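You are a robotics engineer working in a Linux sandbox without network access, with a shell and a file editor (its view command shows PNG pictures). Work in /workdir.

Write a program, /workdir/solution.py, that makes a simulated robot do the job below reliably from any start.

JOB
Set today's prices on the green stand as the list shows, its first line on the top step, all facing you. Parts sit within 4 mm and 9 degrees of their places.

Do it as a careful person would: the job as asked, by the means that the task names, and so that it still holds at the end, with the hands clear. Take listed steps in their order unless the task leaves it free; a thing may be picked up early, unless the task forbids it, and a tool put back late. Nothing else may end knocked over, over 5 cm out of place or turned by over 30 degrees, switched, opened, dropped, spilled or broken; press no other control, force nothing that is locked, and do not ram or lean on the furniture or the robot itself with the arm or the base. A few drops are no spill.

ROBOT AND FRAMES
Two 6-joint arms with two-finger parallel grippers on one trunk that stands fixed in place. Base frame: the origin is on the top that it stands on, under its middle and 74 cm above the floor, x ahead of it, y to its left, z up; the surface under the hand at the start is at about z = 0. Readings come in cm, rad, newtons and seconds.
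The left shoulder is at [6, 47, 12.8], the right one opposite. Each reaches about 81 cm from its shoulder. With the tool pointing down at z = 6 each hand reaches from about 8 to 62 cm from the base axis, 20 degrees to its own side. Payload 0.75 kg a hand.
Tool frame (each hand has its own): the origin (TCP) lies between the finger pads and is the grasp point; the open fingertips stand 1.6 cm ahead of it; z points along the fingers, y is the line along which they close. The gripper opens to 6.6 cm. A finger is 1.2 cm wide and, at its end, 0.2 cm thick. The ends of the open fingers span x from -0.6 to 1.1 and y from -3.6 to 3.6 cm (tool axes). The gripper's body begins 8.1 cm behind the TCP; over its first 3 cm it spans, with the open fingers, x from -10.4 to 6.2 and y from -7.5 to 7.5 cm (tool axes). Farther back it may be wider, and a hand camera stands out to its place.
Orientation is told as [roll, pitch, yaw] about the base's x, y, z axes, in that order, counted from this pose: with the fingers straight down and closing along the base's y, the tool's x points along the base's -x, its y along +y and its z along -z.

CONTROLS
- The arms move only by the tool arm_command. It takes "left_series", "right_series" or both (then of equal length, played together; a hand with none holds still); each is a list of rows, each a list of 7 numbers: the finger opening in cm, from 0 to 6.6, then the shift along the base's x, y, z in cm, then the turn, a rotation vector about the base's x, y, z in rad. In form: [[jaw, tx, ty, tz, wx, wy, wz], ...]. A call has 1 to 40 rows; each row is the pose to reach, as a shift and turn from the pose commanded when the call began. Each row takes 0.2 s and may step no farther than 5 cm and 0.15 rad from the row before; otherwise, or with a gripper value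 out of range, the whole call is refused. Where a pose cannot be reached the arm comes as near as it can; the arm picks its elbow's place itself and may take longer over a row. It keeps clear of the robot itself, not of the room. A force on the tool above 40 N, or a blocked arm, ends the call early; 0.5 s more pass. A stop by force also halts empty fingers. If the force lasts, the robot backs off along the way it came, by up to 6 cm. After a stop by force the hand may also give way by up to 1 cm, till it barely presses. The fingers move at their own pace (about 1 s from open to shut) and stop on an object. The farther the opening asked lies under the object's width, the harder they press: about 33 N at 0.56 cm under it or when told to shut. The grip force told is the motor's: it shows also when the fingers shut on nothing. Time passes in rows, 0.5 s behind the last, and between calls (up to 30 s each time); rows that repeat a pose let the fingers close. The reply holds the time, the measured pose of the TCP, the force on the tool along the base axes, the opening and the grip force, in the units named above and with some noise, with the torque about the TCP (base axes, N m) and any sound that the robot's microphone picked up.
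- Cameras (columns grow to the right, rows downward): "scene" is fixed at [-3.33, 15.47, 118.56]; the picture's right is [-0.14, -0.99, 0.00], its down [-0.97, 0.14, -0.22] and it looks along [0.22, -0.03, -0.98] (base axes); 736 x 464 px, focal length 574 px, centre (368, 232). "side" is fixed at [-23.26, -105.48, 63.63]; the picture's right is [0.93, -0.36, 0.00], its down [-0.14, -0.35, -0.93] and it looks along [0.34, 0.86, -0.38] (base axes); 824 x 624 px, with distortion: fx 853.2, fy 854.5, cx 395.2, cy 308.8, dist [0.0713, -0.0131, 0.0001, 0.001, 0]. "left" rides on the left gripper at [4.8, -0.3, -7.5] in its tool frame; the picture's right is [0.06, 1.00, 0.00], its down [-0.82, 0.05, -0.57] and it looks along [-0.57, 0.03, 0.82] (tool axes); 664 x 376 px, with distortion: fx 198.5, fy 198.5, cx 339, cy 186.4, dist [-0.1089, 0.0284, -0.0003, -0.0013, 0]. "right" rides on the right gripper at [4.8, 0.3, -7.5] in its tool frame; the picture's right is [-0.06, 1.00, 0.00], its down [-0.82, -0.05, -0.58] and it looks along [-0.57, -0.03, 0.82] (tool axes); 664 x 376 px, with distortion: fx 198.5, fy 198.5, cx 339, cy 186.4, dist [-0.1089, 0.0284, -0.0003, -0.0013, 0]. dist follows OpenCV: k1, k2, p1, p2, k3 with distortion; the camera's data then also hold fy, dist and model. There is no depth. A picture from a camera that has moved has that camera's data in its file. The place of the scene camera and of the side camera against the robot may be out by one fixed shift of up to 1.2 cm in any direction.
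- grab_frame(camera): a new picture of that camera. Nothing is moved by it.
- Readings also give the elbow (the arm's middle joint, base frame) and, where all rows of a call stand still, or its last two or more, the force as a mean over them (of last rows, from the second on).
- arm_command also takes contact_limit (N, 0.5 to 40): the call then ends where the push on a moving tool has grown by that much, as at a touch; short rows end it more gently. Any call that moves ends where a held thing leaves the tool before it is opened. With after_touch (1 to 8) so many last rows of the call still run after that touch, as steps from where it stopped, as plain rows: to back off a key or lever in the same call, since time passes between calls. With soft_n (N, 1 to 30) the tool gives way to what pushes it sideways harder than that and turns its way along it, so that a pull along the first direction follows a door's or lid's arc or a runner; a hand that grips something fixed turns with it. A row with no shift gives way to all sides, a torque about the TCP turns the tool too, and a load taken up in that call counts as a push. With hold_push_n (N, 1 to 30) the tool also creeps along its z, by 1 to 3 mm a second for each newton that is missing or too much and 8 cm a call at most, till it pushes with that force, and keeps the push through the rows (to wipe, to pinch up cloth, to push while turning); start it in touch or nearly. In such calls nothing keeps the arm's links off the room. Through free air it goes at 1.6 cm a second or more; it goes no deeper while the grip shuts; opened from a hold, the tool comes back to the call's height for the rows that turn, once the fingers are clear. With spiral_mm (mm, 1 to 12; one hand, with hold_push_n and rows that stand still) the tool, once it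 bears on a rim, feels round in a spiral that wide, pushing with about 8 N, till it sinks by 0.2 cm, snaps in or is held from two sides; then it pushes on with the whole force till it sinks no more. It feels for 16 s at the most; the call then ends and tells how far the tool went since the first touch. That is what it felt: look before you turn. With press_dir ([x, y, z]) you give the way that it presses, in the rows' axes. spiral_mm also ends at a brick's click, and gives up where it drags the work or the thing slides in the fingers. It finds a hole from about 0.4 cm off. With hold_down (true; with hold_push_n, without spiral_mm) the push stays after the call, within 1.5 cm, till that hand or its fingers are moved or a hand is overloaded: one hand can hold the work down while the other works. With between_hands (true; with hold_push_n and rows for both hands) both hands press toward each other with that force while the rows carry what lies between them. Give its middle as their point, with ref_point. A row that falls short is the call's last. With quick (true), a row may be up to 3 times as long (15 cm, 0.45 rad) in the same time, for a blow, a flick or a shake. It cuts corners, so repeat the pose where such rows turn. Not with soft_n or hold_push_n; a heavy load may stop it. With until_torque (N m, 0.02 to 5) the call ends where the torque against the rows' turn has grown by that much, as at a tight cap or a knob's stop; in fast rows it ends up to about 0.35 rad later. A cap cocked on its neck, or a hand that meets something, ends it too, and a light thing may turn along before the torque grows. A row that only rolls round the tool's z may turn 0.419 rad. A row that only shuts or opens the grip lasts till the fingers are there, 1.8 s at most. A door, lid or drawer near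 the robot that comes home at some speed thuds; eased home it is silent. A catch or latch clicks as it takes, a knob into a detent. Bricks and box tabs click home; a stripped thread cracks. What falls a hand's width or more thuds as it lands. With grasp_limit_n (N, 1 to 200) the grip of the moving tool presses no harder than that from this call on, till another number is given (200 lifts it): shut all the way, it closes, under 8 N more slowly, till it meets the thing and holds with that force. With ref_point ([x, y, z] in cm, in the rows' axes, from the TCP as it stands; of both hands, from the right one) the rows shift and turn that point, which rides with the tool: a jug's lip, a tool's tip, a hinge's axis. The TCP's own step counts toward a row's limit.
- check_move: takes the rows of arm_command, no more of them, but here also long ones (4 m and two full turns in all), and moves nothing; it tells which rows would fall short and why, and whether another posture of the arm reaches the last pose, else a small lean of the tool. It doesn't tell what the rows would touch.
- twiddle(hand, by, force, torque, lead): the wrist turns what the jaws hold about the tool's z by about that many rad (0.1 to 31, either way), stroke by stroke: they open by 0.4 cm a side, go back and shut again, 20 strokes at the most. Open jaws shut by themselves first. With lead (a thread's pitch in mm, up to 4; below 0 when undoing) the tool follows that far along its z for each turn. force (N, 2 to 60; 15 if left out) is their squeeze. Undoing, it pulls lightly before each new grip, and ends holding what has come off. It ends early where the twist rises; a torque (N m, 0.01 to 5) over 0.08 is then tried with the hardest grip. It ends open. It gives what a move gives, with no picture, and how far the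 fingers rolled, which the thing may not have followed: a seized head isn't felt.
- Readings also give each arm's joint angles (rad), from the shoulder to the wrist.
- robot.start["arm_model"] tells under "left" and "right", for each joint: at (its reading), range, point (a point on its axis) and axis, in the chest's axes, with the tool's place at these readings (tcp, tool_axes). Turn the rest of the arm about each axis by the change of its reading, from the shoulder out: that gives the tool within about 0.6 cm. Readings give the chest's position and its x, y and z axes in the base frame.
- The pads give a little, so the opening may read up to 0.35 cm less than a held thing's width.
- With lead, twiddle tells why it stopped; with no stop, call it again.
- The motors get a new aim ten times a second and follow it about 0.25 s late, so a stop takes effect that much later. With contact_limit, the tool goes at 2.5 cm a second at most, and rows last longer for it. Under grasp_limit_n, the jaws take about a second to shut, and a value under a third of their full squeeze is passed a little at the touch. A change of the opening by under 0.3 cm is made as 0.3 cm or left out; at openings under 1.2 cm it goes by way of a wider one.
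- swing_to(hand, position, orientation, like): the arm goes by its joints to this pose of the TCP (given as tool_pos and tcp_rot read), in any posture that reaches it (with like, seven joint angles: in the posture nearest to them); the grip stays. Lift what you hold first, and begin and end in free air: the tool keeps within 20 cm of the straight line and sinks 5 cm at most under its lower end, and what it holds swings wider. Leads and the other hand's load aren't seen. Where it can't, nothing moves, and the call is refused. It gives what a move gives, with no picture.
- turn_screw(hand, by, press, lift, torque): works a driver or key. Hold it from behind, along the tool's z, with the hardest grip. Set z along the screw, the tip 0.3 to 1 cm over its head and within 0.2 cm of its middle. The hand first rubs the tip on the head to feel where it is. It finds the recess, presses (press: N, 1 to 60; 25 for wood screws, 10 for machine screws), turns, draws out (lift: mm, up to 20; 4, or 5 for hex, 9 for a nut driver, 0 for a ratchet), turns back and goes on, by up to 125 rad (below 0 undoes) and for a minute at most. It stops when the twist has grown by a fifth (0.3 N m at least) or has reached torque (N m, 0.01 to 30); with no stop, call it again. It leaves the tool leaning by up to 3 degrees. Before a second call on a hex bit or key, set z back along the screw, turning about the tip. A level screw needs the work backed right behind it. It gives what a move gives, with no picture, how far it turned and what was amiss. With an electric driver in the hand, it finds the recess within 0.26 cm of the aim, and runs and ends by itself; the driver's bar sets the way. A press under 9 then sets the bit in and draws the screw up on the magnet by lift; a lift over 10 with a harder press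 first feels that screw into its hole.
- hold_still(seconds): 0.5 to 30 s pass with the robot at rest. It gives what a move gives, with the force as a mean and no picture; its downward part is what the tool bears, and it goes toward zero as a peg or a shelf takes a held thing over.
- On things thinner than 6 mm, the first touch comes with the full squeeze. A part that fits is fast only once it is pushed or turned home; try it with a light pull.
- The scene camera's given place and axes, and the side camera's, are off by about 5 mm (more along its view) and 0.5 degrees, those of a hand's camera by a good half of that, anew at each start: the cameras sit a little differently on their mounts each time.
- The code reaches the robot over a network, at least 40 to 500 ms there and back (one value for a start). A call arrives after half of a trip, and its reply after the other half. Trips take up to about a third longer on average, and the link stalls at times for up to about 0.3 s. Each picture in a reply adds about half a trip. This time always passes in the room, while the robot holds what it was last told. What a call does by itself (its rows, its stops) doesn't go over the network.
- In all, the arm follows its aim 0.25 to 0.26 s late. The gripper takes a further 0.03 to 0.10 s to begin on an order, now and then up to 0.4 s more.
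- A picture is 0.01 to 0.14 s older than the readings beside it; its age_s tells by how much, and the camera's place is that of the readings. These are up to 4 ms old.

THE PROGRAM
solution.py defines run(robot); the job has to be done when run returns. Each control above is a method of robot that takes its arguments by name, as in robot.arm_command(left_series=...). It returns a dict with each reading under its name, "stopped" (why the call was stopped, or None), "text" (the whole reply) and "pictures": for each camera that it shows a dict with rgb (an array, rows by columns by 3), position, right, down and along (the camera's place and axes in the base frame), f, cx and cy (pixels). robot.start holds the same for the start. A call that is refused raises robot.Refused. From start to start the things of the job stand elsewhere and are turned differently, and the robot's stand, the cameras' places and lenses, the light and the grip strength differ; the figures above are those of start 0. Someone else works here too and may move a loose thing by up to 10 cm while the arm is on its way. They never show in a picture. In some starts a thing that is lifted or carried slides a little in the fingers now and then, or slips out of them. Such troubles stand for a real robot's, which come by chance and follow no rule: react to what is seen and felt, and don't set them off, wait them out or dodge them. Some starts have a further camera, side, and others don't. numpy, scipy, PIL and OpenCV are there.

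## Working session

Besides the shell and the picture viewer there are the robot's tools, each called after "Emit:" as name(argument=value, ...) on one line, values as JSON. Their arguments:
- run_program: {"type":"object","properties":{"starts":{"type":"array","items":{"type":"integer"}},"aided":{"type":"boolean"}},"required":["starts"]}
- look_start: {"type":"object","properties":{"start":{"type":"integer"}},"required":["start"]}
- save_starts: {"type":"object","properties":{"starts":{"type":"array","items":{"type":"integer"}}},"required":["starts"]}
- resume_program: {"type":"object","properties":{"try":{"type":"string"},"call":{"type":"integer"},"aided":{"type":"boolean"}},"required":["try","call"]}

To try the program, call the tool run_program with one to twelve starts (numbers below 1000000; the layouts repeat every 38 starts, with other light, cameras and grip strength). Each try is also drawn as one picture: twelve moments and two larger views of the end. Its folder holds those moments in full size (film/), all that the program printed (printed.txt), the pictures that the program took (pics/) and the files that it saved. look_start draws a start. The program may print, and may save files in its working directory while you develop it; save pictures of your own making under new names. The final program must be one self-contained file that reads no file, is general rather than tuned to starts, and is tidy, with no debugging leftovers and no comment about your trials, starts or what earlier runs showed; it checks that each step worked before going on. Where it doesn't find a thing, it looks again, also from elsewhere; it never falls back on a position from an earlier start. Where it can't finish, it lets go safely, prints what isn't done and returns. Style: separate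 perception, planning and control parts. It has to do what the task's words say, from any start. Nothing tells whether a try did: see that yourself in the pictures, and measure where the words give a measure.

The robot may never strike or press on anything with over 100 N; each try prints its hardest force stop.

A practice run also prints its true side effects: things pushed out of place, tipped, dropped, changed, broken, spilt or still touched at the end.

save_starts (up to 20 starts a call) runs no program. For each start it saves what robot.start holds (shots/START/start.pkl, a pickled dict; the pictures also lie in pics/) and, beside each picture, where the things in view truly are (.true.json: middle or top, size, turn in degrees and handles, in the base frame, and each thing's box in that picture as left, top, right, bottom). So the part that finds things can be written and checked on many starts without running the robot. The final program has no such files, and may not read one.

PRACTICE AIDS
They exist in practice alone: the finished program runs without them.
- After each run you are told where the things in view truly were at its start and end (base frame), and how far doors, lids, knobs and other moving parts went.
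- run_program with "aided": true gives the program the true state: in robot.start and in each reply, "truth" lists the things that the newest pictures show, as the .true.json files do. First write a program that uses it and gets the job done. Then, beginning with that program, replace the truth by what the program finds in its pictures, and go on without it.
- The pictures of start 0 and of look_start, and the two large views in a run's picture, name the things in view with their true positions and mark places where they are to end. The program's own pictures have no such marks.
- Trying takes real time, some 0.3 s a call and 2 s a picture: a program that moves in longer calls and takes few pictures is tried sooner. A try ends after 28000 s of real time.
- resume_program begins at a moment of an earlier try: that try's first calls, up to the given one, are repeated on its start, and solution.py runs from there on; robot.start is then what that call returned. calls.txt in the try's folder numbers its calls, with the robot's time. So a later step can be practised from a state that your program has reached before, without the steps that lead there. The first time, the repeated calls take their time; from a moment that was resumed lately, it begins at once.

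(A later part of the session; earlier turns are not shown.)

```bash
cd /workdir && ls && wc -l src/* && cat mkfinal.py && cat mkdev.sh mkexp.sh
```

```text
__pycache__
both.sh
carries0.pkl
carries1.pkl
cnt.py
crop.py
d_piece_old.txt
d_piece_v1.txt
dev0.py
devlib.py
drops2.pkl
e1.py
e10.py
e11.py
e12.py
e13.py
e14.py
e15.py
e16.py
e17.py
e18.py
e19.py
e2.py
e20.py
e21.py
e22.py
e3.py
e4.py
e5.py
e6.py
e7.py
e8.py
e9.py
ed.py
exp
explib.py
final_v1.py
final_v2.py
final_v3.py
fnd.py
fr_new0.pkl
fr_new1.pkl
fr_old0.pkl
fr_old1.pkl
jumps.py
lg.py
lo.py
lo0.pkl
lo1.pkl
looks.pkl
ly0.pkl
ly1.pkl
marg.py
mkdev.sh
mkdrops.py
mkexp.sh
mkfinal.py
mkheld.py
mklist.py
mont.py
mv.py
o1.txt
o2.txt
pics
refit.py
rep.py
rep_old0.pkl
rep_old1.pkl
rep_v10.pkl
rep_v11.pkl
rep_v20.pkl
rep_v21.pkl
runs
shots
show.py
sl.py
sl2.py
slipout.py
solution.py
src
src_bak1
src_bak2
src_bak3
src_bak4
src_v3
st0.pkl
st1.pkl
start0
strip.py
t1.py
t10.py
t11.py
t12.py
t13.py
t14.py
t15.py
t16.py
t17.py
t18.py
t19.py
t2.py
t20.py
t21.py
t22.py
t23.py
t24.py
t25.py
t25m.py
t26.py
t27.py
t28.py
t29.py
t3.py
t30.py
t31.py
t32.py
t33.py
t34.py
t35.py
t36.py
t37.py
t38.py
t39.py
t4.py
t40.py
t41.py
t42.py
t43.py
t44.py
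t45.py
t46.py
t47.py
t48.py
t49.py
t5.py
t50.py
t6.py
t60.py
t61.py
t62.py
t63.py
t64.py
t65.py
t66.py
t67.py
t68.py
t69.py
t7.py
t70.py
t71.py
t72.py
t73.py
t74.py
t75.py
t76.py
t77.py
t78.py
t79.py
t8.py
t80.py
t81.py
t82.py
t83.py
t84.py
t85.py
t86.py
t87.py
t88.py
t89.py
t9.py
t90.py
t91.py
t92.py
t93.py
t94.py
t95.py
t96.py
t97.py
t98.py
t99.py
v
    66 src/a_geom.py
   121 src/b_parts.py
   251 src/c_fit.py
    84 src/d_find.py
   115 src/d_piece.py
   233 src/d_stray.py
   209 src/e_read.py
   164 src/f_plan.py
   228 src/g_arm.py
   247 src/h_hand.py
   133 src/h_over.py
   197 src/i_job.py
    23 src/z_dev.py
  2071 total
import glob,re,ast,collections
s='\n\n'.join(open(f).read() for f in sorted(glob.glob('/workdir/src/[a-y]_*.py')))
s=''.join(l for l in s.splitlines(True) if not l.rstrip().endswith('# DEV'))
s=re.sub(r'\n{4,}','\n\n\n',s).rstrip()+'\n'
assert not re.search(r'\bdev\(',s)
open('/workdir/solution.py','w').write(s)
t=ast.parse(s);words=collections.Counter(re.findall(r'\w+',s))
names={n.name for n in ast.walk(t) if isinstance(n,(ast.FunctionDef,ast.ClassDef,ast.alias))}|{n.id for n in ast.walk(t) if isinstance(n,ast.Name) and isinstance(n.ctx,ast.Store)}|{n.arg for n in ast.walk(t) if isinstance(n,ast.arg)}
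loads={n.attr for n in ast.walk(t) if isinstance(n,ast.Attribute) and isinstance(n.ctx,ast.Load)}
print('lines',s.count('\n'),'unused',[n for n in names if words[n]==1],{n.attr for n in ast.walk(t) if isinstance(n,ast.Attribute) and isinstance(n.ctx,ast.Store)}-loads)
for i,l in enumerate(s.split('\n')):
    if len(l)>120: print('long',i,l.strip()[:60])
cat src/[a-z]_*.py > solution.py
cat src/[a-z]_*.py exp/drop3.py > solution.py; echo "$1" >> solution.py
```

```bash
cd /workdir && cp final_v3.py solution.py && cat src/i_job.py src/h_over.py
```

```text
# =============================================================================
# The job
# =============================================================================

RACK_VIEWS = ((-7, -5.5, 19), (-7, -3, 19), (-7.5, -8, 16), (-5, -5, 23), (-1, -5, 17), (4, 3, 22))
LIST_VIEWS = ((19, 33, 0.7, 0.0), (21, 35, 0.52, 0.0), (23, 38, 0.58, 0.0), (21, 30, 0.82, 0.0), (21, 30, 0.4, 0.0),
              (23, 36, 0.55, 0.45), (23, 28, 0.55, -0.4))
EXTRA_LEANS = (0.0, 0.0, 0.07, -0.05, 0.03, 0.0, 0.05)


class Job:
    """What is known about the table, and the steps of the job."""

    def __init__(self, robot):
        self.robot = robot
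        self.hands = {side: Hand(robot, side) for side in OUTWARD}
        self.stand, self.racks = make_stand(), {side: make_rack(side) for side in OUTWARD}
        self.fixtures = [self.stand, *self.racks.values()]
        self.lines, self.done = None, []

    def fixed_views(self):
        """New pictures from the cameras that stand still, each taken when it is asked for."""
        for camera in ("scene", "side"):
            if camera in self.robot.start["pictures"]:
                yield View(self.robot.grab_frame(camera=camera)["pictures"][camera])

    def use(self, side):
        """A hand, with the other one out of its way."""
        for other, hand in self.hands.items():
            if other != side:
                hand.park()
        return self.hands[side]

    def find_fixtures(self):
        """Find the stand and the racks with the fixed cameras, the hands out of their view."""
        missing = list(self.fixtures)
        for shift in ([0, 0, 0], [-6, 6, 4]):
            for side, hand in self.hands.items():
                hand.arm.travel([pose(np.multiply(shift, [1, OUTWARD[side], 1])) @ rest_pose(side)], 4.5)
            for view in self.fixed_views():
                for fixture in list(missing):
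                    found, share = find_fixture(view, fixture)
                    dev("fixture", name=fixture.name, share=share, at=None if found is None else found[:3, 3])  # DEV
                    if share > 0.55:
                        fixture.pose = found
                        missing.remove(fixture)
                if not missing:
                    return
        raise Trouble(f"the {missing[0].name} is not to be seen")

    def survey_rack(self, side, thorough):
        """Read the tiles and the cards in a rack, from as many places as that takes or, if thorough, from all."""
        rack = self.racks[side]
        front = rack.slots[0].mouth[0]
        for x, y, z in ((-front, 1.5, 26), *RACK_VIEWS):
            if not thorough and all(slot.piece.legibility > WELL_READ for slot in rack.slots if slot.piece):
                return
            with attempt():
                hand = self.use(side)
                hand.arm.jaw = AJAR
                hand.travel([rack.pose @ pose([front + x, y * OUTWARD[side], z], working_axes(side))], 4.5)
                _, view = hand.look(rack)
                for slot in rack.slots:
                    read_slot(view, slot)
                dev("rack", seen=str([None if s.piece is None else (s.piece.digit, round(float(s.piece.legibility), 2)) if s.width == 4 else round(hue(s.piece.colour)) for s in rack.slots]))  # DEV

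    def list_views(self):
        """Pictures that may show the list: the fixed cameras' first, then the hands'."""
        yield from self.fixed_views()
        for side, (x, y, pitch, yaw) in itertools.product(OUTWARD, LIST_VIEWS):
            axes = turn([0, 0, yaw * OUTWARD[side]]) @ turn([0, -pitch, 0]) @ DOWN
            with attempt():
                hand = self.use(side)
                hand.arm.jaw = WIDE_OPEN
                hand.travel([pose([x, y * OUTWARD[side], 38], axes)], 4.5)
            yield self.hands[side].picture()

    def survey(self):
        """Read the racks and the list, and again from elsewhere while a piece that the list asks for is not found."""
        for thorough in (False, True):
            for side in ("right", "left"):
                self.survey_rack(side, thorough)
            for self.lines in read_lists(self.list_views()):
                if len(self.plan()) == len(self.stand.slots):
                    return
        if self.lines is None:
            raise Trouble("the price list cannot be read")

    def plan(self):
        chains = {side: hand.arm.chain for side, hand in self.hands.items()}
        return plan_moves(self.lines, self.stand, self.racks, chains)

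    def move(self, side, source, target):
        """Bring a piece into its slot of the stand.

        One look checks a smooth first try. After any other, the piece is measured from all round.
        If it has fallen too far over to be held upright, it is first turned up where it is.
        """
        hand, piece = self.use(side), source.piece
        for count, extra_lean in enumerate(EXTRA_LEANS):
            hand_over = self.plan_hand_over(source, target) if source.has_lying_piece() else None
            dev("move", side=side, src=(source.row, source.column), dst=(target.row, target.column), lean=0, seat=target.seat(), stand=self.stand.pose)  # DEV
            with attempt():
                if hand_over:
                    hand = hand_over.taker
                    hand_over.do()
                else:
                    wanted = choose_lean(hand.stretch, hand.side, piece, target) + extra_lean
                    hand.pick(source, grasp_lean(hand.side, source.offset, wanted), self.fixtures)
                hand.place(source if excess_lean(hand.lean) else target, self.fixtures)
                if count == 0:
                    hand.check_seat(target, piece, self.fixtures)
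            if not target.is_seated():
                source = self.recover(hand, piece, source)
            if target.is_seated():
                self.done.append(target)
                return
            with attempt():
                hand.park()
                self.find_fixtures()

    def plan_hand_over(self, slot, target):
        """Choose the hand and the grasp to lift the piece that lies at a slot."""
        piece, lying = slot.piece, slot.seat() @ slot.offset
        slot.note(None)
        for grasp, side in itertools.product(edge_grasps(self.fixtures, piece, lying), OUTWARD):
            hand_over = HandOver(self.hands[side], self.hands[OTHER[side]], piece, lying, grasp, target, self.fixtures)
            if hand_over.is_in_reach():
                dev("standup", giver=side, lean=hand_over.lean, size=hand_over.size, tool=lying @ grasp, at=(lying @ grasp)[:3, 3], z=(lying @ grasp)[:3, 2])  # DEV
                hand_over.taker.parted_at = transform(lying, MIDDLE)
                return hand_over
        raise Trouble("the lost piece lies where the fingers have no room to take it")

    def recover(self, hand, piece, source):
        """Free the hand, putting what it still holds back into its rack. Gives the slot that the piece is at."""
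        for slot in sorted(reversed(self.racks[hand.side].slots), key=lambda slot: slot is not source):
            if hand.piece and hand.holds() and slot.piece is None and slot.width == piece.width:
                with attempt():
                    hand.place(slot, self.fixtures)
        with attempt():
            hand.let_go()
        return source if source.piece is piece else self.find_piece(hand, piece, [hand.parted_at, source.seat()[:3, 3]])

    def search(self, hand, piece, spot):
        """Look round a spot. Gives the piece's pose, or None, and whether it is outside the slots."""
        views = hand.look_from(ROUND_VIEWS, spot, piece, self.fixtures)
        if len(views) < 2:
            return None, False
        found = find_standing(views, self.fixtures, piece, spot)
        return (found, False) if found is not None else (find_loose(views, self.fixtures, piece, spot), True)

    def find_piece(self, hand, piece, spots):
        """Search round these spots for a piece that has fallen or sits askew, and note it at the nearest slot.

        A piece that is seen outside the slots has to be seen again from right over it.
        """
        for spot in (*spots, np.mean(spots, 0) + [-2, 0, 0]):
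            found, loose = self.search(hand, piece, spot)
            if found is not None and loose:
                found, _ = self.search(hand, piece, transform(found, MIDDLE))
            if found is not None:
                slot = empty_slots(self.fixtures, found[:3, 3])[0]
                slot.note(piece, offset=inverse(slot.seat()) @ found)
                return slot
        raise Trouble("the lost piece is not to be seen")

    def do(self):
        self.find_fixtures()
        for hand in self.hands.values():
            hand.calibrate()
        self.survey()
        for count, move in enumerate(self.plan()):
            if count - len(self.done) > 1:
                raise Trouble("two pieces could not be set, so it is not safe to go on")
            with attempt():
                self.move(*move)

    def finish(self):
        """Take the hands away and tell what is left undone."""
        for hand in self.hands.values():
            with attempt():
                hand.park()
        next(self.fixed_views())  # DEV
        undone = [slot for slot in self.stand.slots if slot not in self.done]
        for slot in undone:
            print(f"Not done: {slot} " + ("has a piece that was not seen to sit right." if slot.piece else "is empty."))
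        if not undone:
            print("The prices are set.")


def run(robot):
    job = Job(robot)
    with attempt():
        job.do()
    job.finish()


# =============================================================================
# Control: both hands stand a lying piece up
# =============================================================================

LOOSE_TOLERANCE = np.array([0.12, 0.12, 0.18, 0.03, 0.03, 0.03])
TAKING_STATIONS = (([-2.5, 10, -5], 12), ([-1, 5, -4.5], 5), ([0, 0, -3.5], 2))


class HandOver:
    """One hand lifts a lying piece by two edges and offers it; the other takes it by its faces."""

    def __init__(self, giver, taker, piece, lying, grasp, target, fixtures):
        self.giver, self.taker, self.piece, self.lying, self.grasp = giver, taker, piece, lying, grasp
        self.target, self.fixtures, self.size = target, fixtures, span(piece, grasp)
        wanted = min(choose_lean(taker.stretch, taker.side, piece, target) + 0.05, LEAN_RANGE[1])
        self.lean, self.taking = taking_grasp(taker.side, piece, wanted, self.size)
        self.hold, self.reading_error = inverse(grasp), giver.error_near(lying @ grasp)[0]

    def is_in_reach(self):
        return (all(self.giver.suits(raised(self.lying @ self.grasp, over)) for over in (0, 10))
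                and self.taker.suits(raised(self.target.seat(), 5) @ self.taking))

    def do(self):
        """Leaves the piece upright in the taker's fingers or, failing that, where it lay."""
        try:
            flip = righting_flip(self.piece, self.lift(), self.lying)
            if flip is None:
                flip = righting_flip(self.piece, *self.offer(BACK_TO_FRONT, TAKING_STATIONS[:2]))
            if flip is None:
                raise Trouble("the face of the loose piece is not to be seen")
            self.take(self.offer(flip, TAKING_STATIONS)[1])
        except Trouble:
            self.put_back()
            raise
        self.giver.arm.grip(WIDE_OPEN)
        self.giver.travel([self.giver.tool() @ pose([0, 0, -10]), rest_pose(self.giver.side)])
        self.taker.travel([pose(MEETING_POINT, working_axes(self.taker.side, self.lean))])

    def find(self, views, expected):
        found = find_near(views, self.fixtures, self.piece, expected)
        if found is None:
            raise Trouble("the loose piece is not seen where it should be")
        return found

    def giver_tool(self):
        return displaced(self.giver.arm.reading, self.reading_error)

    def sight_lying(self):
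        """Take a picture and correct the giver's reading by where the lying piece shows."""
        view = self.giver.picture()
        self.giver.hide_fingers(view)
        view.pose = self.giver_tool() @ self.giver.mount
        view.pose = self.lying @ inverse(self.find([view], self.lying)) @ view.pose
        self.reading_error = difference(view.pose @ inverse(self.giver.mount), self.giver.arm.reading)
        return view

    def way_to_grasp(self, over, back):
        return difference(raised(self.lying @ self.grasp @ pose([0, 0, -back]), over), self.giver_tool())

    def is_held(self):
        return abs(self.giver.arm.opening - self.size + 0.1) < 0.3

    def check_held(self):
        dev("edge", opening=self.giver.arm.opening)  # DEV
        if not self.is_held():
            raise Trouble(f"the {self.giver.side} hand does not hold the loose piece")

    def lift(self):
        """Pick the piece up. Gives the views of it on the way down."""
        giver, views = self.giver, []
        self.taker.park()
        giver.arm.jaw = snug_opening(self.size)
        giver.hover(raised(self.lying @ self.grasp, 6), self.fixtures, self.lying[2, 3] + PIECE_HEIGHT)
        self.sight_lying()
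        for over in (5, 2, 0, 0, 0, 0, 0):
            giver.nudge(self.way_to_grasp(over, 1), LOOSE_TOLERANCE)
            views.append(self.sight_lying())
            dev("steer", error=self.way_to_grasp(0, 1), at=self.giver_tool(), held=False)  # DEV
            if np.all(np.abs(self.way_to_grasp(0, 1)) < LOOSE_TOLERANCE * len(views) / 2):
                break
        else:
            raise Trouble(f"the {giver.side} hand does not get to its place at the loose piece")
        giver.nudge(self.way_to_grasp(0, -0.25), LOOSE_TOLERANCE, pace=0.4, free=False)
        giver.arm.grip(0.0, 4)
        dev("lifted", hold=self.way_to_grasp(0, 0), force=giver.arm.force)  # DEV
        self.check_held()
        giver.nudge([0, 0, 4, 0, 0, 0], LOOSE_TOLERANCE)
        giver.picture()  # DEV
        return views

    def offer(self, flip, stations):
        """Hold the piece out, its pose taken as flipped so, and bring the taker near. Gives its views and the pose."""
        giver, taker, stand = self.giver, self.taker, self.target.fixture
        self.hold = self.hold @ flip
        taker.arm.jaw = NARROW
        taker.park()
        options = offering_poses(giver.side, self.hold, self.taking)
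        giver.hover(next(filter(giver.suits, options), options[0]), self.fixtures, SWINGING_HEIGHT)
        self.check_held()
        views, offered, free_side = [], giver.tool() @ self.hold, [1, np.sign((self.hold @ self.taking)[2, 1]), 1]
        for shift, roughness in stations:
            station = offered @ self.taking @ pose(np.multiply(shift, free_side))
            if not views:
                taker.travel([station])
            taker.steer(stand, station, roughness * LOOSE_TOLERANCE, 7)
            views.append(taker.look(stand)[1])
            offered = self.find(views, offered)
        return views, offered

    def take(self, offered):
        taker = self.taker
        taker.steer(self.target.fixture, offered @ self.taking, 1.5 * LOOSE_TOLERANCE, 7)
        hold = inverse(taker.tool()) @ offered
        taker.arm.grip(0.0, 4)
        taker.picture(), self.giver.picture()  # DEV
        if not taker.holds():
            raise Trouble(f"the {taker.side} fingers did not close on the loose piece")
        dev("taken", force=taker.arm.force)  # DEV
        taker.note_hold(self.piece, hold, self.lean)

    def put_back(self):
        """Take both hands away, the giver by way of the place where the piece lay."""
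        giver, taker = self.giver, self.taker
        taker.arm.grip(NARROW)
        taker.travel([taker.tool() @ pose([0, 0, -4]), rest_pose(taker.side)])
        if self.is_held():
            giver.hover(self.lying @ self.grasp, self.fixtures, SWINGING_HEIGHT)
            for over in (5, 2, 0.4):
                giver.nudge(self.way_to_grasp(over, 0), LOOSE_TOLERANCE)
        giver.arm.grip(snug_opening(self.size))
        giver.park()
```

```bash
cd /workdir && cat src/h_hand.py src/f_plan.py
```

```text
# =============================================================================
# Control: one hand, steered by its camera
# =============================================================================

GRASP_TOLERANCE = np.array([0.15, 0.3, 0.25, 0.035, 0.025, 0.025])
ENTRY_TOLERANCE = np.array([0.07, 0.07, 0.2, 0.025, 0.025, 0.025])
SEARCH_PATTERN = ((0, 0), (0, 0), (0, 0.2), (0, -0.2), (0.18, 0), (-0.18, 0), (0, 0.4), (0, -0.4))
FRONT_VIEW = (6.5, 1, 9, 0.0)
ROUND_VIEWS = ((0, 0.5, 11, 0.0), (8, 0.5, 9, 0.0), (5, -1, 9, 0.25), (-4, 1.5, 11, 0.0))


class Hand:
    """An arm with its camera. Its poses are true ones: the readings, corrected by what was seen."""

    def __init__(self, robot, side):
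        self.robot, self.side = robot, side
        self.arm = Arm(robot, side)
        self.stated_mount = self.mount = None
        self.errors, self.familiar, self.sight = [], set(), None
        self.piece = self.hold = self.lean = self.slide = self.parted_at = None

    def picture(self):
        return View(self.robot.grab_frame(camera=self.side)["pictures"][self.side])

    def calibrate(self):
        """Find where the camera sits against the fingertips, which alone stay dark as the hand leans."""
        brightest = 0
        for lean, enough in ((0.0, 0.97), (-0.4, 0.97), (0.3, 0.85), (0.6, 0.7)):
            self.arm.travel([rest_pose(self.side, lean)])
            view = self.picture()
            view.rgb = brightest = np.maximum(view.rgb, brightest)
            self.stated_mount = inverse(self.arm.reading) @ view.pose
            fit = fit_model(view, FingerOutline(self.arm.opening), inverse(self.stated_mount), np.zeros(3),
                            [0.4, 0.4, 0.4, 0.005, 0.005, 0.005], 20)
            dev("calib", side=self.side, share=fit.share, off=difference(self.stated_mount @ fit.placed, np.eye(4)))  # DEV
            if fit.share > enough:
                self.mount = inverse(fit.placed)
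                return
        raise Trouble(f"the {self.side} camera does not show its fingers clearly")

    def error_near(self, tool):
        """The reading's error as last seen near this pose, and how near that was."""
        if not self.errors:
            return np.zeros(6), np.inf
        apart = [np.linalg.norm(difference(tool, seen) * [1, 1, 1, 20, 20, 20]) for seen, _ in self.errors]
        best = np.argmin(apart + 0.02 * np.arange(len(apart), 0, -1))
        return self.errors[best][1], apart[best]

    def tool(self):
        return displaced(self.arm.reading, self.error_near(self.arm.reading)[0])

    def as_read(self, tool):
        return displaced(tool, -self.error_near(tool)[0])

    def stretch(self, tool):
        return self.arm.chain.stretch(self.as_read(tool))

    def suits(self, tool):
        return self.arm.chain.suits(self.as_read(tool), self.arm.joints)

    def travel(self, waypoints, pace=3.0):
        self.arm.travel([self.as_read(goal) for goal in waypoints], pace)

    def hover(self, goal, fixtures, top=0.0):
        """Go to a pose, or over it, with the fingers above this top and all that is known to stand on the way."""
        here = self.tool()
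        height = max(top, skyline(fixtures, here[:3, 3], goal[:3, 3], 6.0)) + 2 + CLEARANCE
        self.travel([raised(tool, max(height - tool[2, 3], 0)) for tool in (here, goal)], 4.5)

    def park(self):
        here = self.tool()
        if np.linalg.norm(difference(rest_pose(self.side), here)) > 5:
            self.travel([raised(here, max(20 - here[2, 3], 0)), rest_pose(self.side)], 4.5)

    def hide_fingers(self, view):
        view.hidden[:] = 0
        for sign, hull in itertools.product((-1, 1), FINGER_HULLS):
            opening = max(self.arm.opening, PIECE_THICKNESS)
            view.hide(transform(inverse(self.mount), finger_points(hull, opening, sign)), 2)

    def look(self, fixture):
        """Take a picture and find the tool's pose against a fixture, and a held piece's in the tool."""
        if self.sight and self.sight[0] is self.arm.reading and self.sight[1] is fixture:
            return self.sight[2:]
        model = fixture.model()
        for wide in (fixture not in self.familiar, True):
            view = self.picture()
            self.hide_fingers(view)
            if self.piece:
                view.hide(transform(inverse(self.mount) @ self.hold, self.piece.corners()), 3)
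            reading = view.pose @ inverse(self.stated_mount)
            error, apart = self.error_near(reading)
            expected = displaced(reading, error)
            fitter, span = (search_model, 56) if wide or apart > 25 else (fit_model, 24 if apart > 4 else 8)
            fit = fitter(view, model, inverse(expected @ self.mount) @ fixture.pose,
                         transform(inverse(fixture.pose), expected[:3, 3]),
                         np.array([1, 1, 1, 0.06, 0.06, 0.06]) * span / 24, span)
            tool = fixture.pose @ inverse(self.mount @ fit.placed)
            dev("look", side=self.side, name=fixture.name, model=model, fit=fit, tool=tool, jump=difference(tool, expected), error=difference(tool, reading), mount=self.mount, opening=self.arm.opening, span=span)  # DEV
            if fit.count >= 26 + span / 2 and fit.share >= 0.34 + span / 500:
                break
        else:
            raise Trouble(f"the {self.side} camera does not find the {fixture.name}")
        self.errors.append((reading, difference(tool, reading)))
        self.familiar.add(fixture)
        view.pose = tool @ self.mount
        self.hide_fingers(view)
        if self.piece:
            self.watch_piece(view, fixture)
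        self.sight = (self.arm.reading, fixture, tool, view)
        return tool, view

    def look_from(self, places, spot, piece, fixtures):
        """Views of a piece's likely spot, from places given as: ahead of it, beside it, over it, extra lean."""
        views, near = [], empty_slots(fixtures, spot)[0]
        point, top = np.r_[spot[:2], near.floor[2]] + MIDDLE, near.floor[2] + PIECE_HEIGHT
        lean = max(choose_lean(self.stretch, self.side, piece, near) - 0.25, 0)
        for ahead, across, along, extra_lean in places:
            axes = working_axes(self.side, lean + extra_lean)
            with attempt():
                self.hover(pose(point - [ahead, 0, 0] - axes @ [across, 0, along], axes), fixtures, top)
                views.append(self.look(near.fixture)[1])
        return views

    def holds(self):
        return abs(self.arm.opening - PIECE_THICKNESS + 0.1) < 0.25

    def watch_piece(self, view, fixture):
        """Follow the held piece as it slides in the fingers."""
        if not self.holds():
            raise Trouble(f"the piece has left the {self.side} hand")
        foot = foot_in_sight(view, self.slide, fixture)  # DEV
        corners = self.slide.observe(view, foot_in_sight(view, self.slide, fixture))
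        self.hold = self.mount @ self.slide.placed()
        dev("held", corners=corners, foot=foot, step=self.slide.step.copy(), at=view.pose @ self.slide.placed())  # DEV

    def error(self, fixture, goal):
        """Look how far the tool, or the foot of the piece that it holds, is from a pose."""
        tool, _ = self.look(fixture)
        dev("steer", error=difference(goal, tool @ self.hold if self.piece else tool), at=tool @ self.hold if self.piece else tool, held=bool(self.piece))  # DEV
        return difference(goal, tool @ self.hold if self.piece else tool)

    def nudge(self, step, tolerance, **options):
        self.arm.nudge(np.array(step, float), self.hold[:3, 3] if self.piece else np.zeros(3), tolerance, **options)

    def steer(self, fixture, goal, tolerance, tries):
        """Bring the tool, or the foot of the piece that it holds, to a pose."""
        for count in range(tries):
            error = self.error(fixture, goal)
            if np.all(np.abs(error) < tolerance * (1 + 0.15 * count)):
                return
            self.nudge(error, tolerance)
        raise Trouble(f"the {self.side} hand does not get to its place at the {fixture.name}")

    def reaches(self, goal):
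        """Whether the tool can get to a pose and a little farther toward the arm's own base."""
        return self.arm.reaches(difference(self.arm.chain.drawn_in(goal, 0.5), self.tool()))

    def pick(self, slot, lean, fixtures):
        """Take the piece that is at a slot, with this lean against it."""
        standing = slot.seat() @ slot.offset
        grasps = [standing @ grasp_pose(self.side, slot.piece, lean, inward) for inward in (0, 0.5, 1.0, 1.4)]
        self.arm.jaw = AJAR if abs(slot.offset[0, 3]) < SLOT_GAP / 2 else snug_opening(PIECE_THICKNESS)
        self.parted_at = transform(standing, MIDDLE)
        self.hover(grasps[0], fixtures)
        self.look(slot.fixture)
        grasp = next(filter(self.reaches, grasps[:-1]), grasps[-1])
        dev("grasp", inward=float(np.linalg.norm(grasp[:3, 3] - grasps[0][:3, 3])))  # DEV
        self.steer(slot.fixture, raised(grasp, 3.4), 2 * GRASP_TOLERANCE, 6)
        self.steer(slot.fixture, grasp, GRASP_TOLERANCE, 7)
        self.arm.grip(0.0, 4)
        dev("gripped", opening=self.arm.opening)  # DEV
        if not self.holds():
            slot.note(None)
            raise Trouble(f"the fingers did not close on the piece in {slot}")
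        tool, view = self.look(slot.fixture)
        self.note_hold(slot.piece, inverse(tool) @ standing, lean)
        slot.note(None)
        self.slide.observe(view, False, SLOT_END_PLAY / 2, loose=False)
        self.nudge([0, 0, slot.depth + 1, 0, 0, 0], GRASP_TOLERANCE)

    def note_hold(self, piece, hold, lean):
        self.piece, self.hold, self.lean = piece, pinched(hold), lean
        pinch = transform(inverse(self.hold), PADS)[1]
        self.slide = Slide(piece, inverse(self.mount) @ self.hold, OUTWARD[self.side], pinch)

    def place(self, slot, fixtures):
        """Carry the held piece to a slot, lower it to the slot's floor and let go."""
        seat, here = set_down_pose(self.side, self.piece, slot, self.lean), self.tool() @ self.hold
        approach = raised(seat, slot.depth + 1.6)
        if self.stretch(approach @ inverse(self.hold)) > FULL_STRETCH:
            raise Trouble(f"{slot} is out of reach with the piece held as it is")
        height = carrying_height(fixtures, self.piece, here[:3, 3], seat[:3, 3])
        self.travel([raised(foot, height - foot[2, 3]) @ inverse(self.hold) for foot in (here, seat)])
        tolerance = ENTRY_TOLERANCE * [1, 1, 1, 1, 1, TILE_WIDTH / self.piece.width]
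        self.steer(slot.fixture, raised(seat, height - seat[2, 3]), np.array([0.6, 0.4, 2, 0.05, 0.06, 0.06]), 5)
        self.steer(slot.fixture, approach, 4 * tolerance, 6)
        if not any(self.enter(slot, seat @ pose([*offset, 0]), tolerance) for offset in SEARCH_PATTERN):
            raise Trouble(f"the piece does not go into {slot}")
        self.let_go()

    def check_seat(self, slot, piece, fixtures):
        """See that a piece sits in a slot and note it there: a card by its rim, a tile by its digit."""
        if piece.width == CARD_WIDTH:
            seated = card_sits(self.look(slot.fixture)[1], slot, piece, OUTWARD[self.side])
        else:
            views = self.look_from([FRONT_VIEW], slot.seat()[:3, 3], piece, fixtures)
            seated = any(tile_sits(view, slot, piece) for view in views)
        dev("seated", ok=seated)  # DEV
        if not seated:
            raise Trouble(f"the piece is not seen to sit in {slot}")
        slot.note(piece)

    def let_go(self):
        """Open the fingers and lift them clear, noting where the piece was last held."""
        if self.piece:
            self.parted_at = transform(self.tool() @ self.hold, MIDDLE)
        self.arm.grip(AJAR)
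        self.piece = None
        self.nudge([0, 0, 3.5, 0, 0, 0], GRASP_TOLERANCE, pace=1.0)

    def enter(self, slot, goal, tolerance):
        """Lower the piece into a slot by small, light steps. Where it is blocked, lift it and give False."""
        blocked, aim = 0, np.inf
        for count in range(16):
            error = self.error(slot.fixture, goal)
            over = -error[2] - slot.depth
            dev("force", force=self.arm.force, over=over, aim=aim)  # DEV
            if error[2] > -0.3:
                return True
            blocked += aim < 0 and over > aim + 0.3
            if blocked > 2:
                if over < -0.8:
                    return True
                break
            lined_up = np.all(np.delete(np.abs(error) < tolerance * (1.4 + 0.08 * count), 2))
            if over < -0.45:
                aim = -slot.depth - 0.2 * blocked
            elif lined_up and over < 0.55:
                aim = over - 0.55 - 0.15 * blocked
            else:
                aim = min(max(0.45 * over, 0.2), over + 0.15)
            error[2] = aim - over
            self.nudge(error, tolerance, pace=0.4, free=aim > 0.1)
        self.nudge([0, 0, 0.6 - over, 0, 0, 0], tolerance, free=False)
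        return False

# =============================================================================
# Planning
# =============================================================================

DOWN = np.diag([-1.0, 1.0, -1.0])
OUTWARD = {"left": 1, "right": -1}
OTHER = {"left": "right", "right": "left"}
MEETING_POINT, SWINGING_HEIGHT = (24, 0, 26), 16
WIDE_OPEN, AJAR, NARROW = 6.6, 3.0, 2.0
PADS, FINGERTIPS = np.array([0.3, 0, 1.2]), np.array([0.3, 0, 1.6])
GRIPPER_BODY = np.mgrid[-10.4:6.2:24j, -7.5:7.5:22j, -10:-8:2j].reshape(3, -1).T
COMFORTABLE_STRETCH, FULL_STRETCH = 56.5, 59.0
LEAN_RANGE = (-0.2, 0.86)
TIPPING_ROLL, LYING_ROLL = 0.56, 1.12
CLEARANCE = 2.5
HUE_TOLERANCE = 0.55


def working_axes(side, lean=0.0):
    """Fingers down and closing along x, the camera on the arm's own side, leaning away from it."""
    outward = OUTWARD[side]
    return turn([-outward * lean, 0, 0]) @ turn([0, 0, -outward * np.pi / 2]) @ DOWN


def rest_pose(side, lean=0.0):
    return pose([25, 52 * OUTWARD[side], 27], working_axes(side, lean))


def grasp_pose(side, piece, lean, inward=0.0):
    """The tool in the piece's frame: the fingertips pinch its faces, a card's nearer to the camera."""
    axes = working_axes(side, lean)
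    along = OUTWARD[side] * (0.3 * (piece.width - TILE_WIDTH) - inward)
    return pose([0, along, PIECE_HEIGHT - 1.9 + 0.5 * lean] - axes @ PADS, axes)


def grasp_lean(side, offset, wanted):
    """The lean against a piece with this offset from its seat that the hand has room for, nearest to the wanted."""
    cocked = -OUTWARD[side] * turn_vector(offset[:3, :3])[0]
    return np.clip(wanted + cocked, LEAN_RANGE[0], LEAN_RANGE[1] - 0.15 * abs(cocked)) - cocked


def excess_lean(lean):
    """How far a lean lies beyond the range that the hand has room for."""
    return lean - np.clip(lean, *LEAN_RANGE)


def set_down_pose(side, piece, slot, lean):
    """A piece's pose in a slot: seated or, if held with a lean beyond the hand's range, cocked on a corner.

    Past its tipping point it is laid almost on its side, so that it does not tumble on.
    """
    excess = excess_lean(lean)
    roll = OUTWARD[side] * (excess if abs(excess) < TIPPING_ROLL else np.sign(excess) * LYING_ROLL)
    return slot.seat() @ pose([0, slot.depth * np.sin(roll), piece.width / 2 * abs(np.sin(roll))], turn([roll, 0, 0]))


def skyline(fixtures, first, last, margin):
    """Height of the highest thing near the straight way between two points."""
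    way = np.linspace(first[:3], last[:3], 40)
    top = 0.0
    for fixture in fixtures:
        model = fixture.model()
        local = transform(inverse(fixture.pose), way)[:, None, :2]
        near = np.all((local > model.low[:, :2] - margin) & (local < model.high[:, :2] + margin), axis=2).any(0)
        top = max([top, *model.high[near, 2]])
    return top


def carrying_height(fixtures, piece, first, last):
    """How high a piece's foot has to be carried between two points."""
    return skyline(fixtures, first, last, np.array([2.5, piece.width / 2 + 2.5])) + CLEARANCE


def choose_lean(stretch, side, piece, target):
    """The least lean of the hand with which the arm holds the piece well over its target."""
    over = raised(target.seat(), PIECE_HEIGHT + CLEARANCE)
    for lean in np.radians(np.arange(6 if piece.width == TILE_WIDTH else 12, 46, 3)):
        if stretch(over @ grasp_pose(side, piece, lean)) < COMFORTABLE_STRETCH:
            break
    return lean


def room(fixtures, tool, opening):
    """How far the fingers and the gripper's body stay from the table and all that is known to stand on it."""
    hulls = [finger_points(hull, opening, sign) for hull in FINGER_HULLS for sign in (-1, 1)]
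    fingers = [np.linspace(*ends, 10) for hull in hulls for ends in itertools.combinations(hull, 2)]
    points = transform(tool, np.vstack([*fingers, GRIPPER_BODY]))
    gaps = [points[:, 2].min()]
    for fixture in fixtures:
        model, local = fixture.model(), transform(inverse(fixture.pose), points)[:, None]
        gaps.append(np.maximum(model.low - local, local - model.high).max(2).min())
    return min(gaps)


def span(piece, grasp):
    """A piece's size between the fingers, with the tool at this pose in its frame."""
    return round(np.abs(grasp[:3, 1]) @ (piece.high - piece.low), 1)


def snug_opening(size):
    return min(size + 0.9, WIDE_OPEN)


def edge_grasps(fixtures, piece, lying):
    """The tool's poses in a lying piece's frame that have room to take it by two edges.

    Those by the long edges come first, and of these the ones that are square to the piece and at its middle.
    """
    rated = []
    for quarter, tilt, along in itertools.product(range(4), (0, 0.25, -0.25), (0, 0.8, -0.8)):
        axes = turn([quarter * np.pi / 2, 0, 0]) @ turn([0, np.pi / 2, 0])
        size = span(piece, pose(axes=axes))
        by_short_edges = size > min(piece.width, PIECE_HEIGHT)
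        if size > WIDE_OPEN or by_short_edges and along:
            continue
        tips = MIDDLE + axes @ [along, 0, PIECE_THICKNESS / 2 - 0.5 * abs(tilt)]
        grasp = pose(tips, axes @ turn([0, tilt, 0])) @ pose(-FINGERTIPS)
        gap = min(room(fixtures, lying @ grasp @ pose([0, 0, -back]), snug_opening(size)) for back in (0.45, 1))
        if gap > 0.05:
            rated.append((0.3 * abs(tilt) + 0.06 * abs(along) + 0.2 * by_short_edges - min(gap, 0.3), grasp))
    return [grasp for _, grasp in sorted(rated, key=lambda option: option[0])]


def taking_grasp(side, piece, lean, size):
    """(lean, tool in the piece's frame) for a pinch clear of the other hand, which holds the piece across this size."""
    if size == PIECE_HEIGHT:
        return 0.8, grasp_pose(side, piece, 0.8, inward=-1.3)
    return lean, grasp_pose(side, piece, lean)


def offering_poses(giver, hold, taking):
    """Poses of the giver's tool at which the other hand, leaning toward it and rolled aside, has this grasp."""
    taker = pose(axes=working_axes(OTHER[giver], np.pi / 4))
    options = [taker @ pose(axes=turn([0, 0, roll])) @ inverse(hold @ taking) for roll in (np.pi / 2, -np.pi / 2)]
    from_above = min(options, key=lambda tool: tool[2, 2])
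    return [pose(MEETING_POINT, turn([0, 0, yaw * OUTWARD[giver]])) @ from_above for yaw in (0, 0.15, -0.15, 0.3)]


def mismatch(piece, target, lines):
    """How badly a piece fits what the list asks for in a slot of the stand; from 1 on it is wrong."""
    line = lines[STEPS - 1 - target.row]
    if piece.width != target.width or not piece.legibility:
        return np.inf
    if target.column == 0:
        return hue_gap(piece.colour, line.colour) / HUE_TOLERANCE
    return 0.0 if piece.digit == line.digits[target.column - 1] else np.inf


def plan_moves(lines, stand, racks, chains):
    """(side, source, target) for each empty slot of the stand that a piece in the racks fits.

    The steps are filled from the bottom up, so the hand never works in front of taller pieces,
    and within a step the far reaches come first, while the leaning hand has room.
    """
    targets = [slot for slot in stand.slots if slot.piece is None]
    sources = [(side, slot) for side, rack in racks.items() for slot in rack.slots if slot.piece]
    costs = np.full((len(targets), len(sources)), 1e3)
    for (i, target), (j, (side, source)) in itertools.product(enumerate(targets), enumerate(sources)):
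        wrong = mismatch(source.piece, target, lines)
        if wrong < 1:
            costs[i, j] = 20 * wrong + (chains[side].stretch(target.seat() @ pose(axes=DOWN)) / 50) ** 4
    moves = [(*sources[j], targets[i]) for i, j in zip(*linear_sum_assignment(costs)) if costs[i, j] < 1e3]
    return sorted(moves, key=lambda move: (move[2].row, -chains[move[0]].stretch(move[2].seat() @ pose(axes=DOWN))))
```

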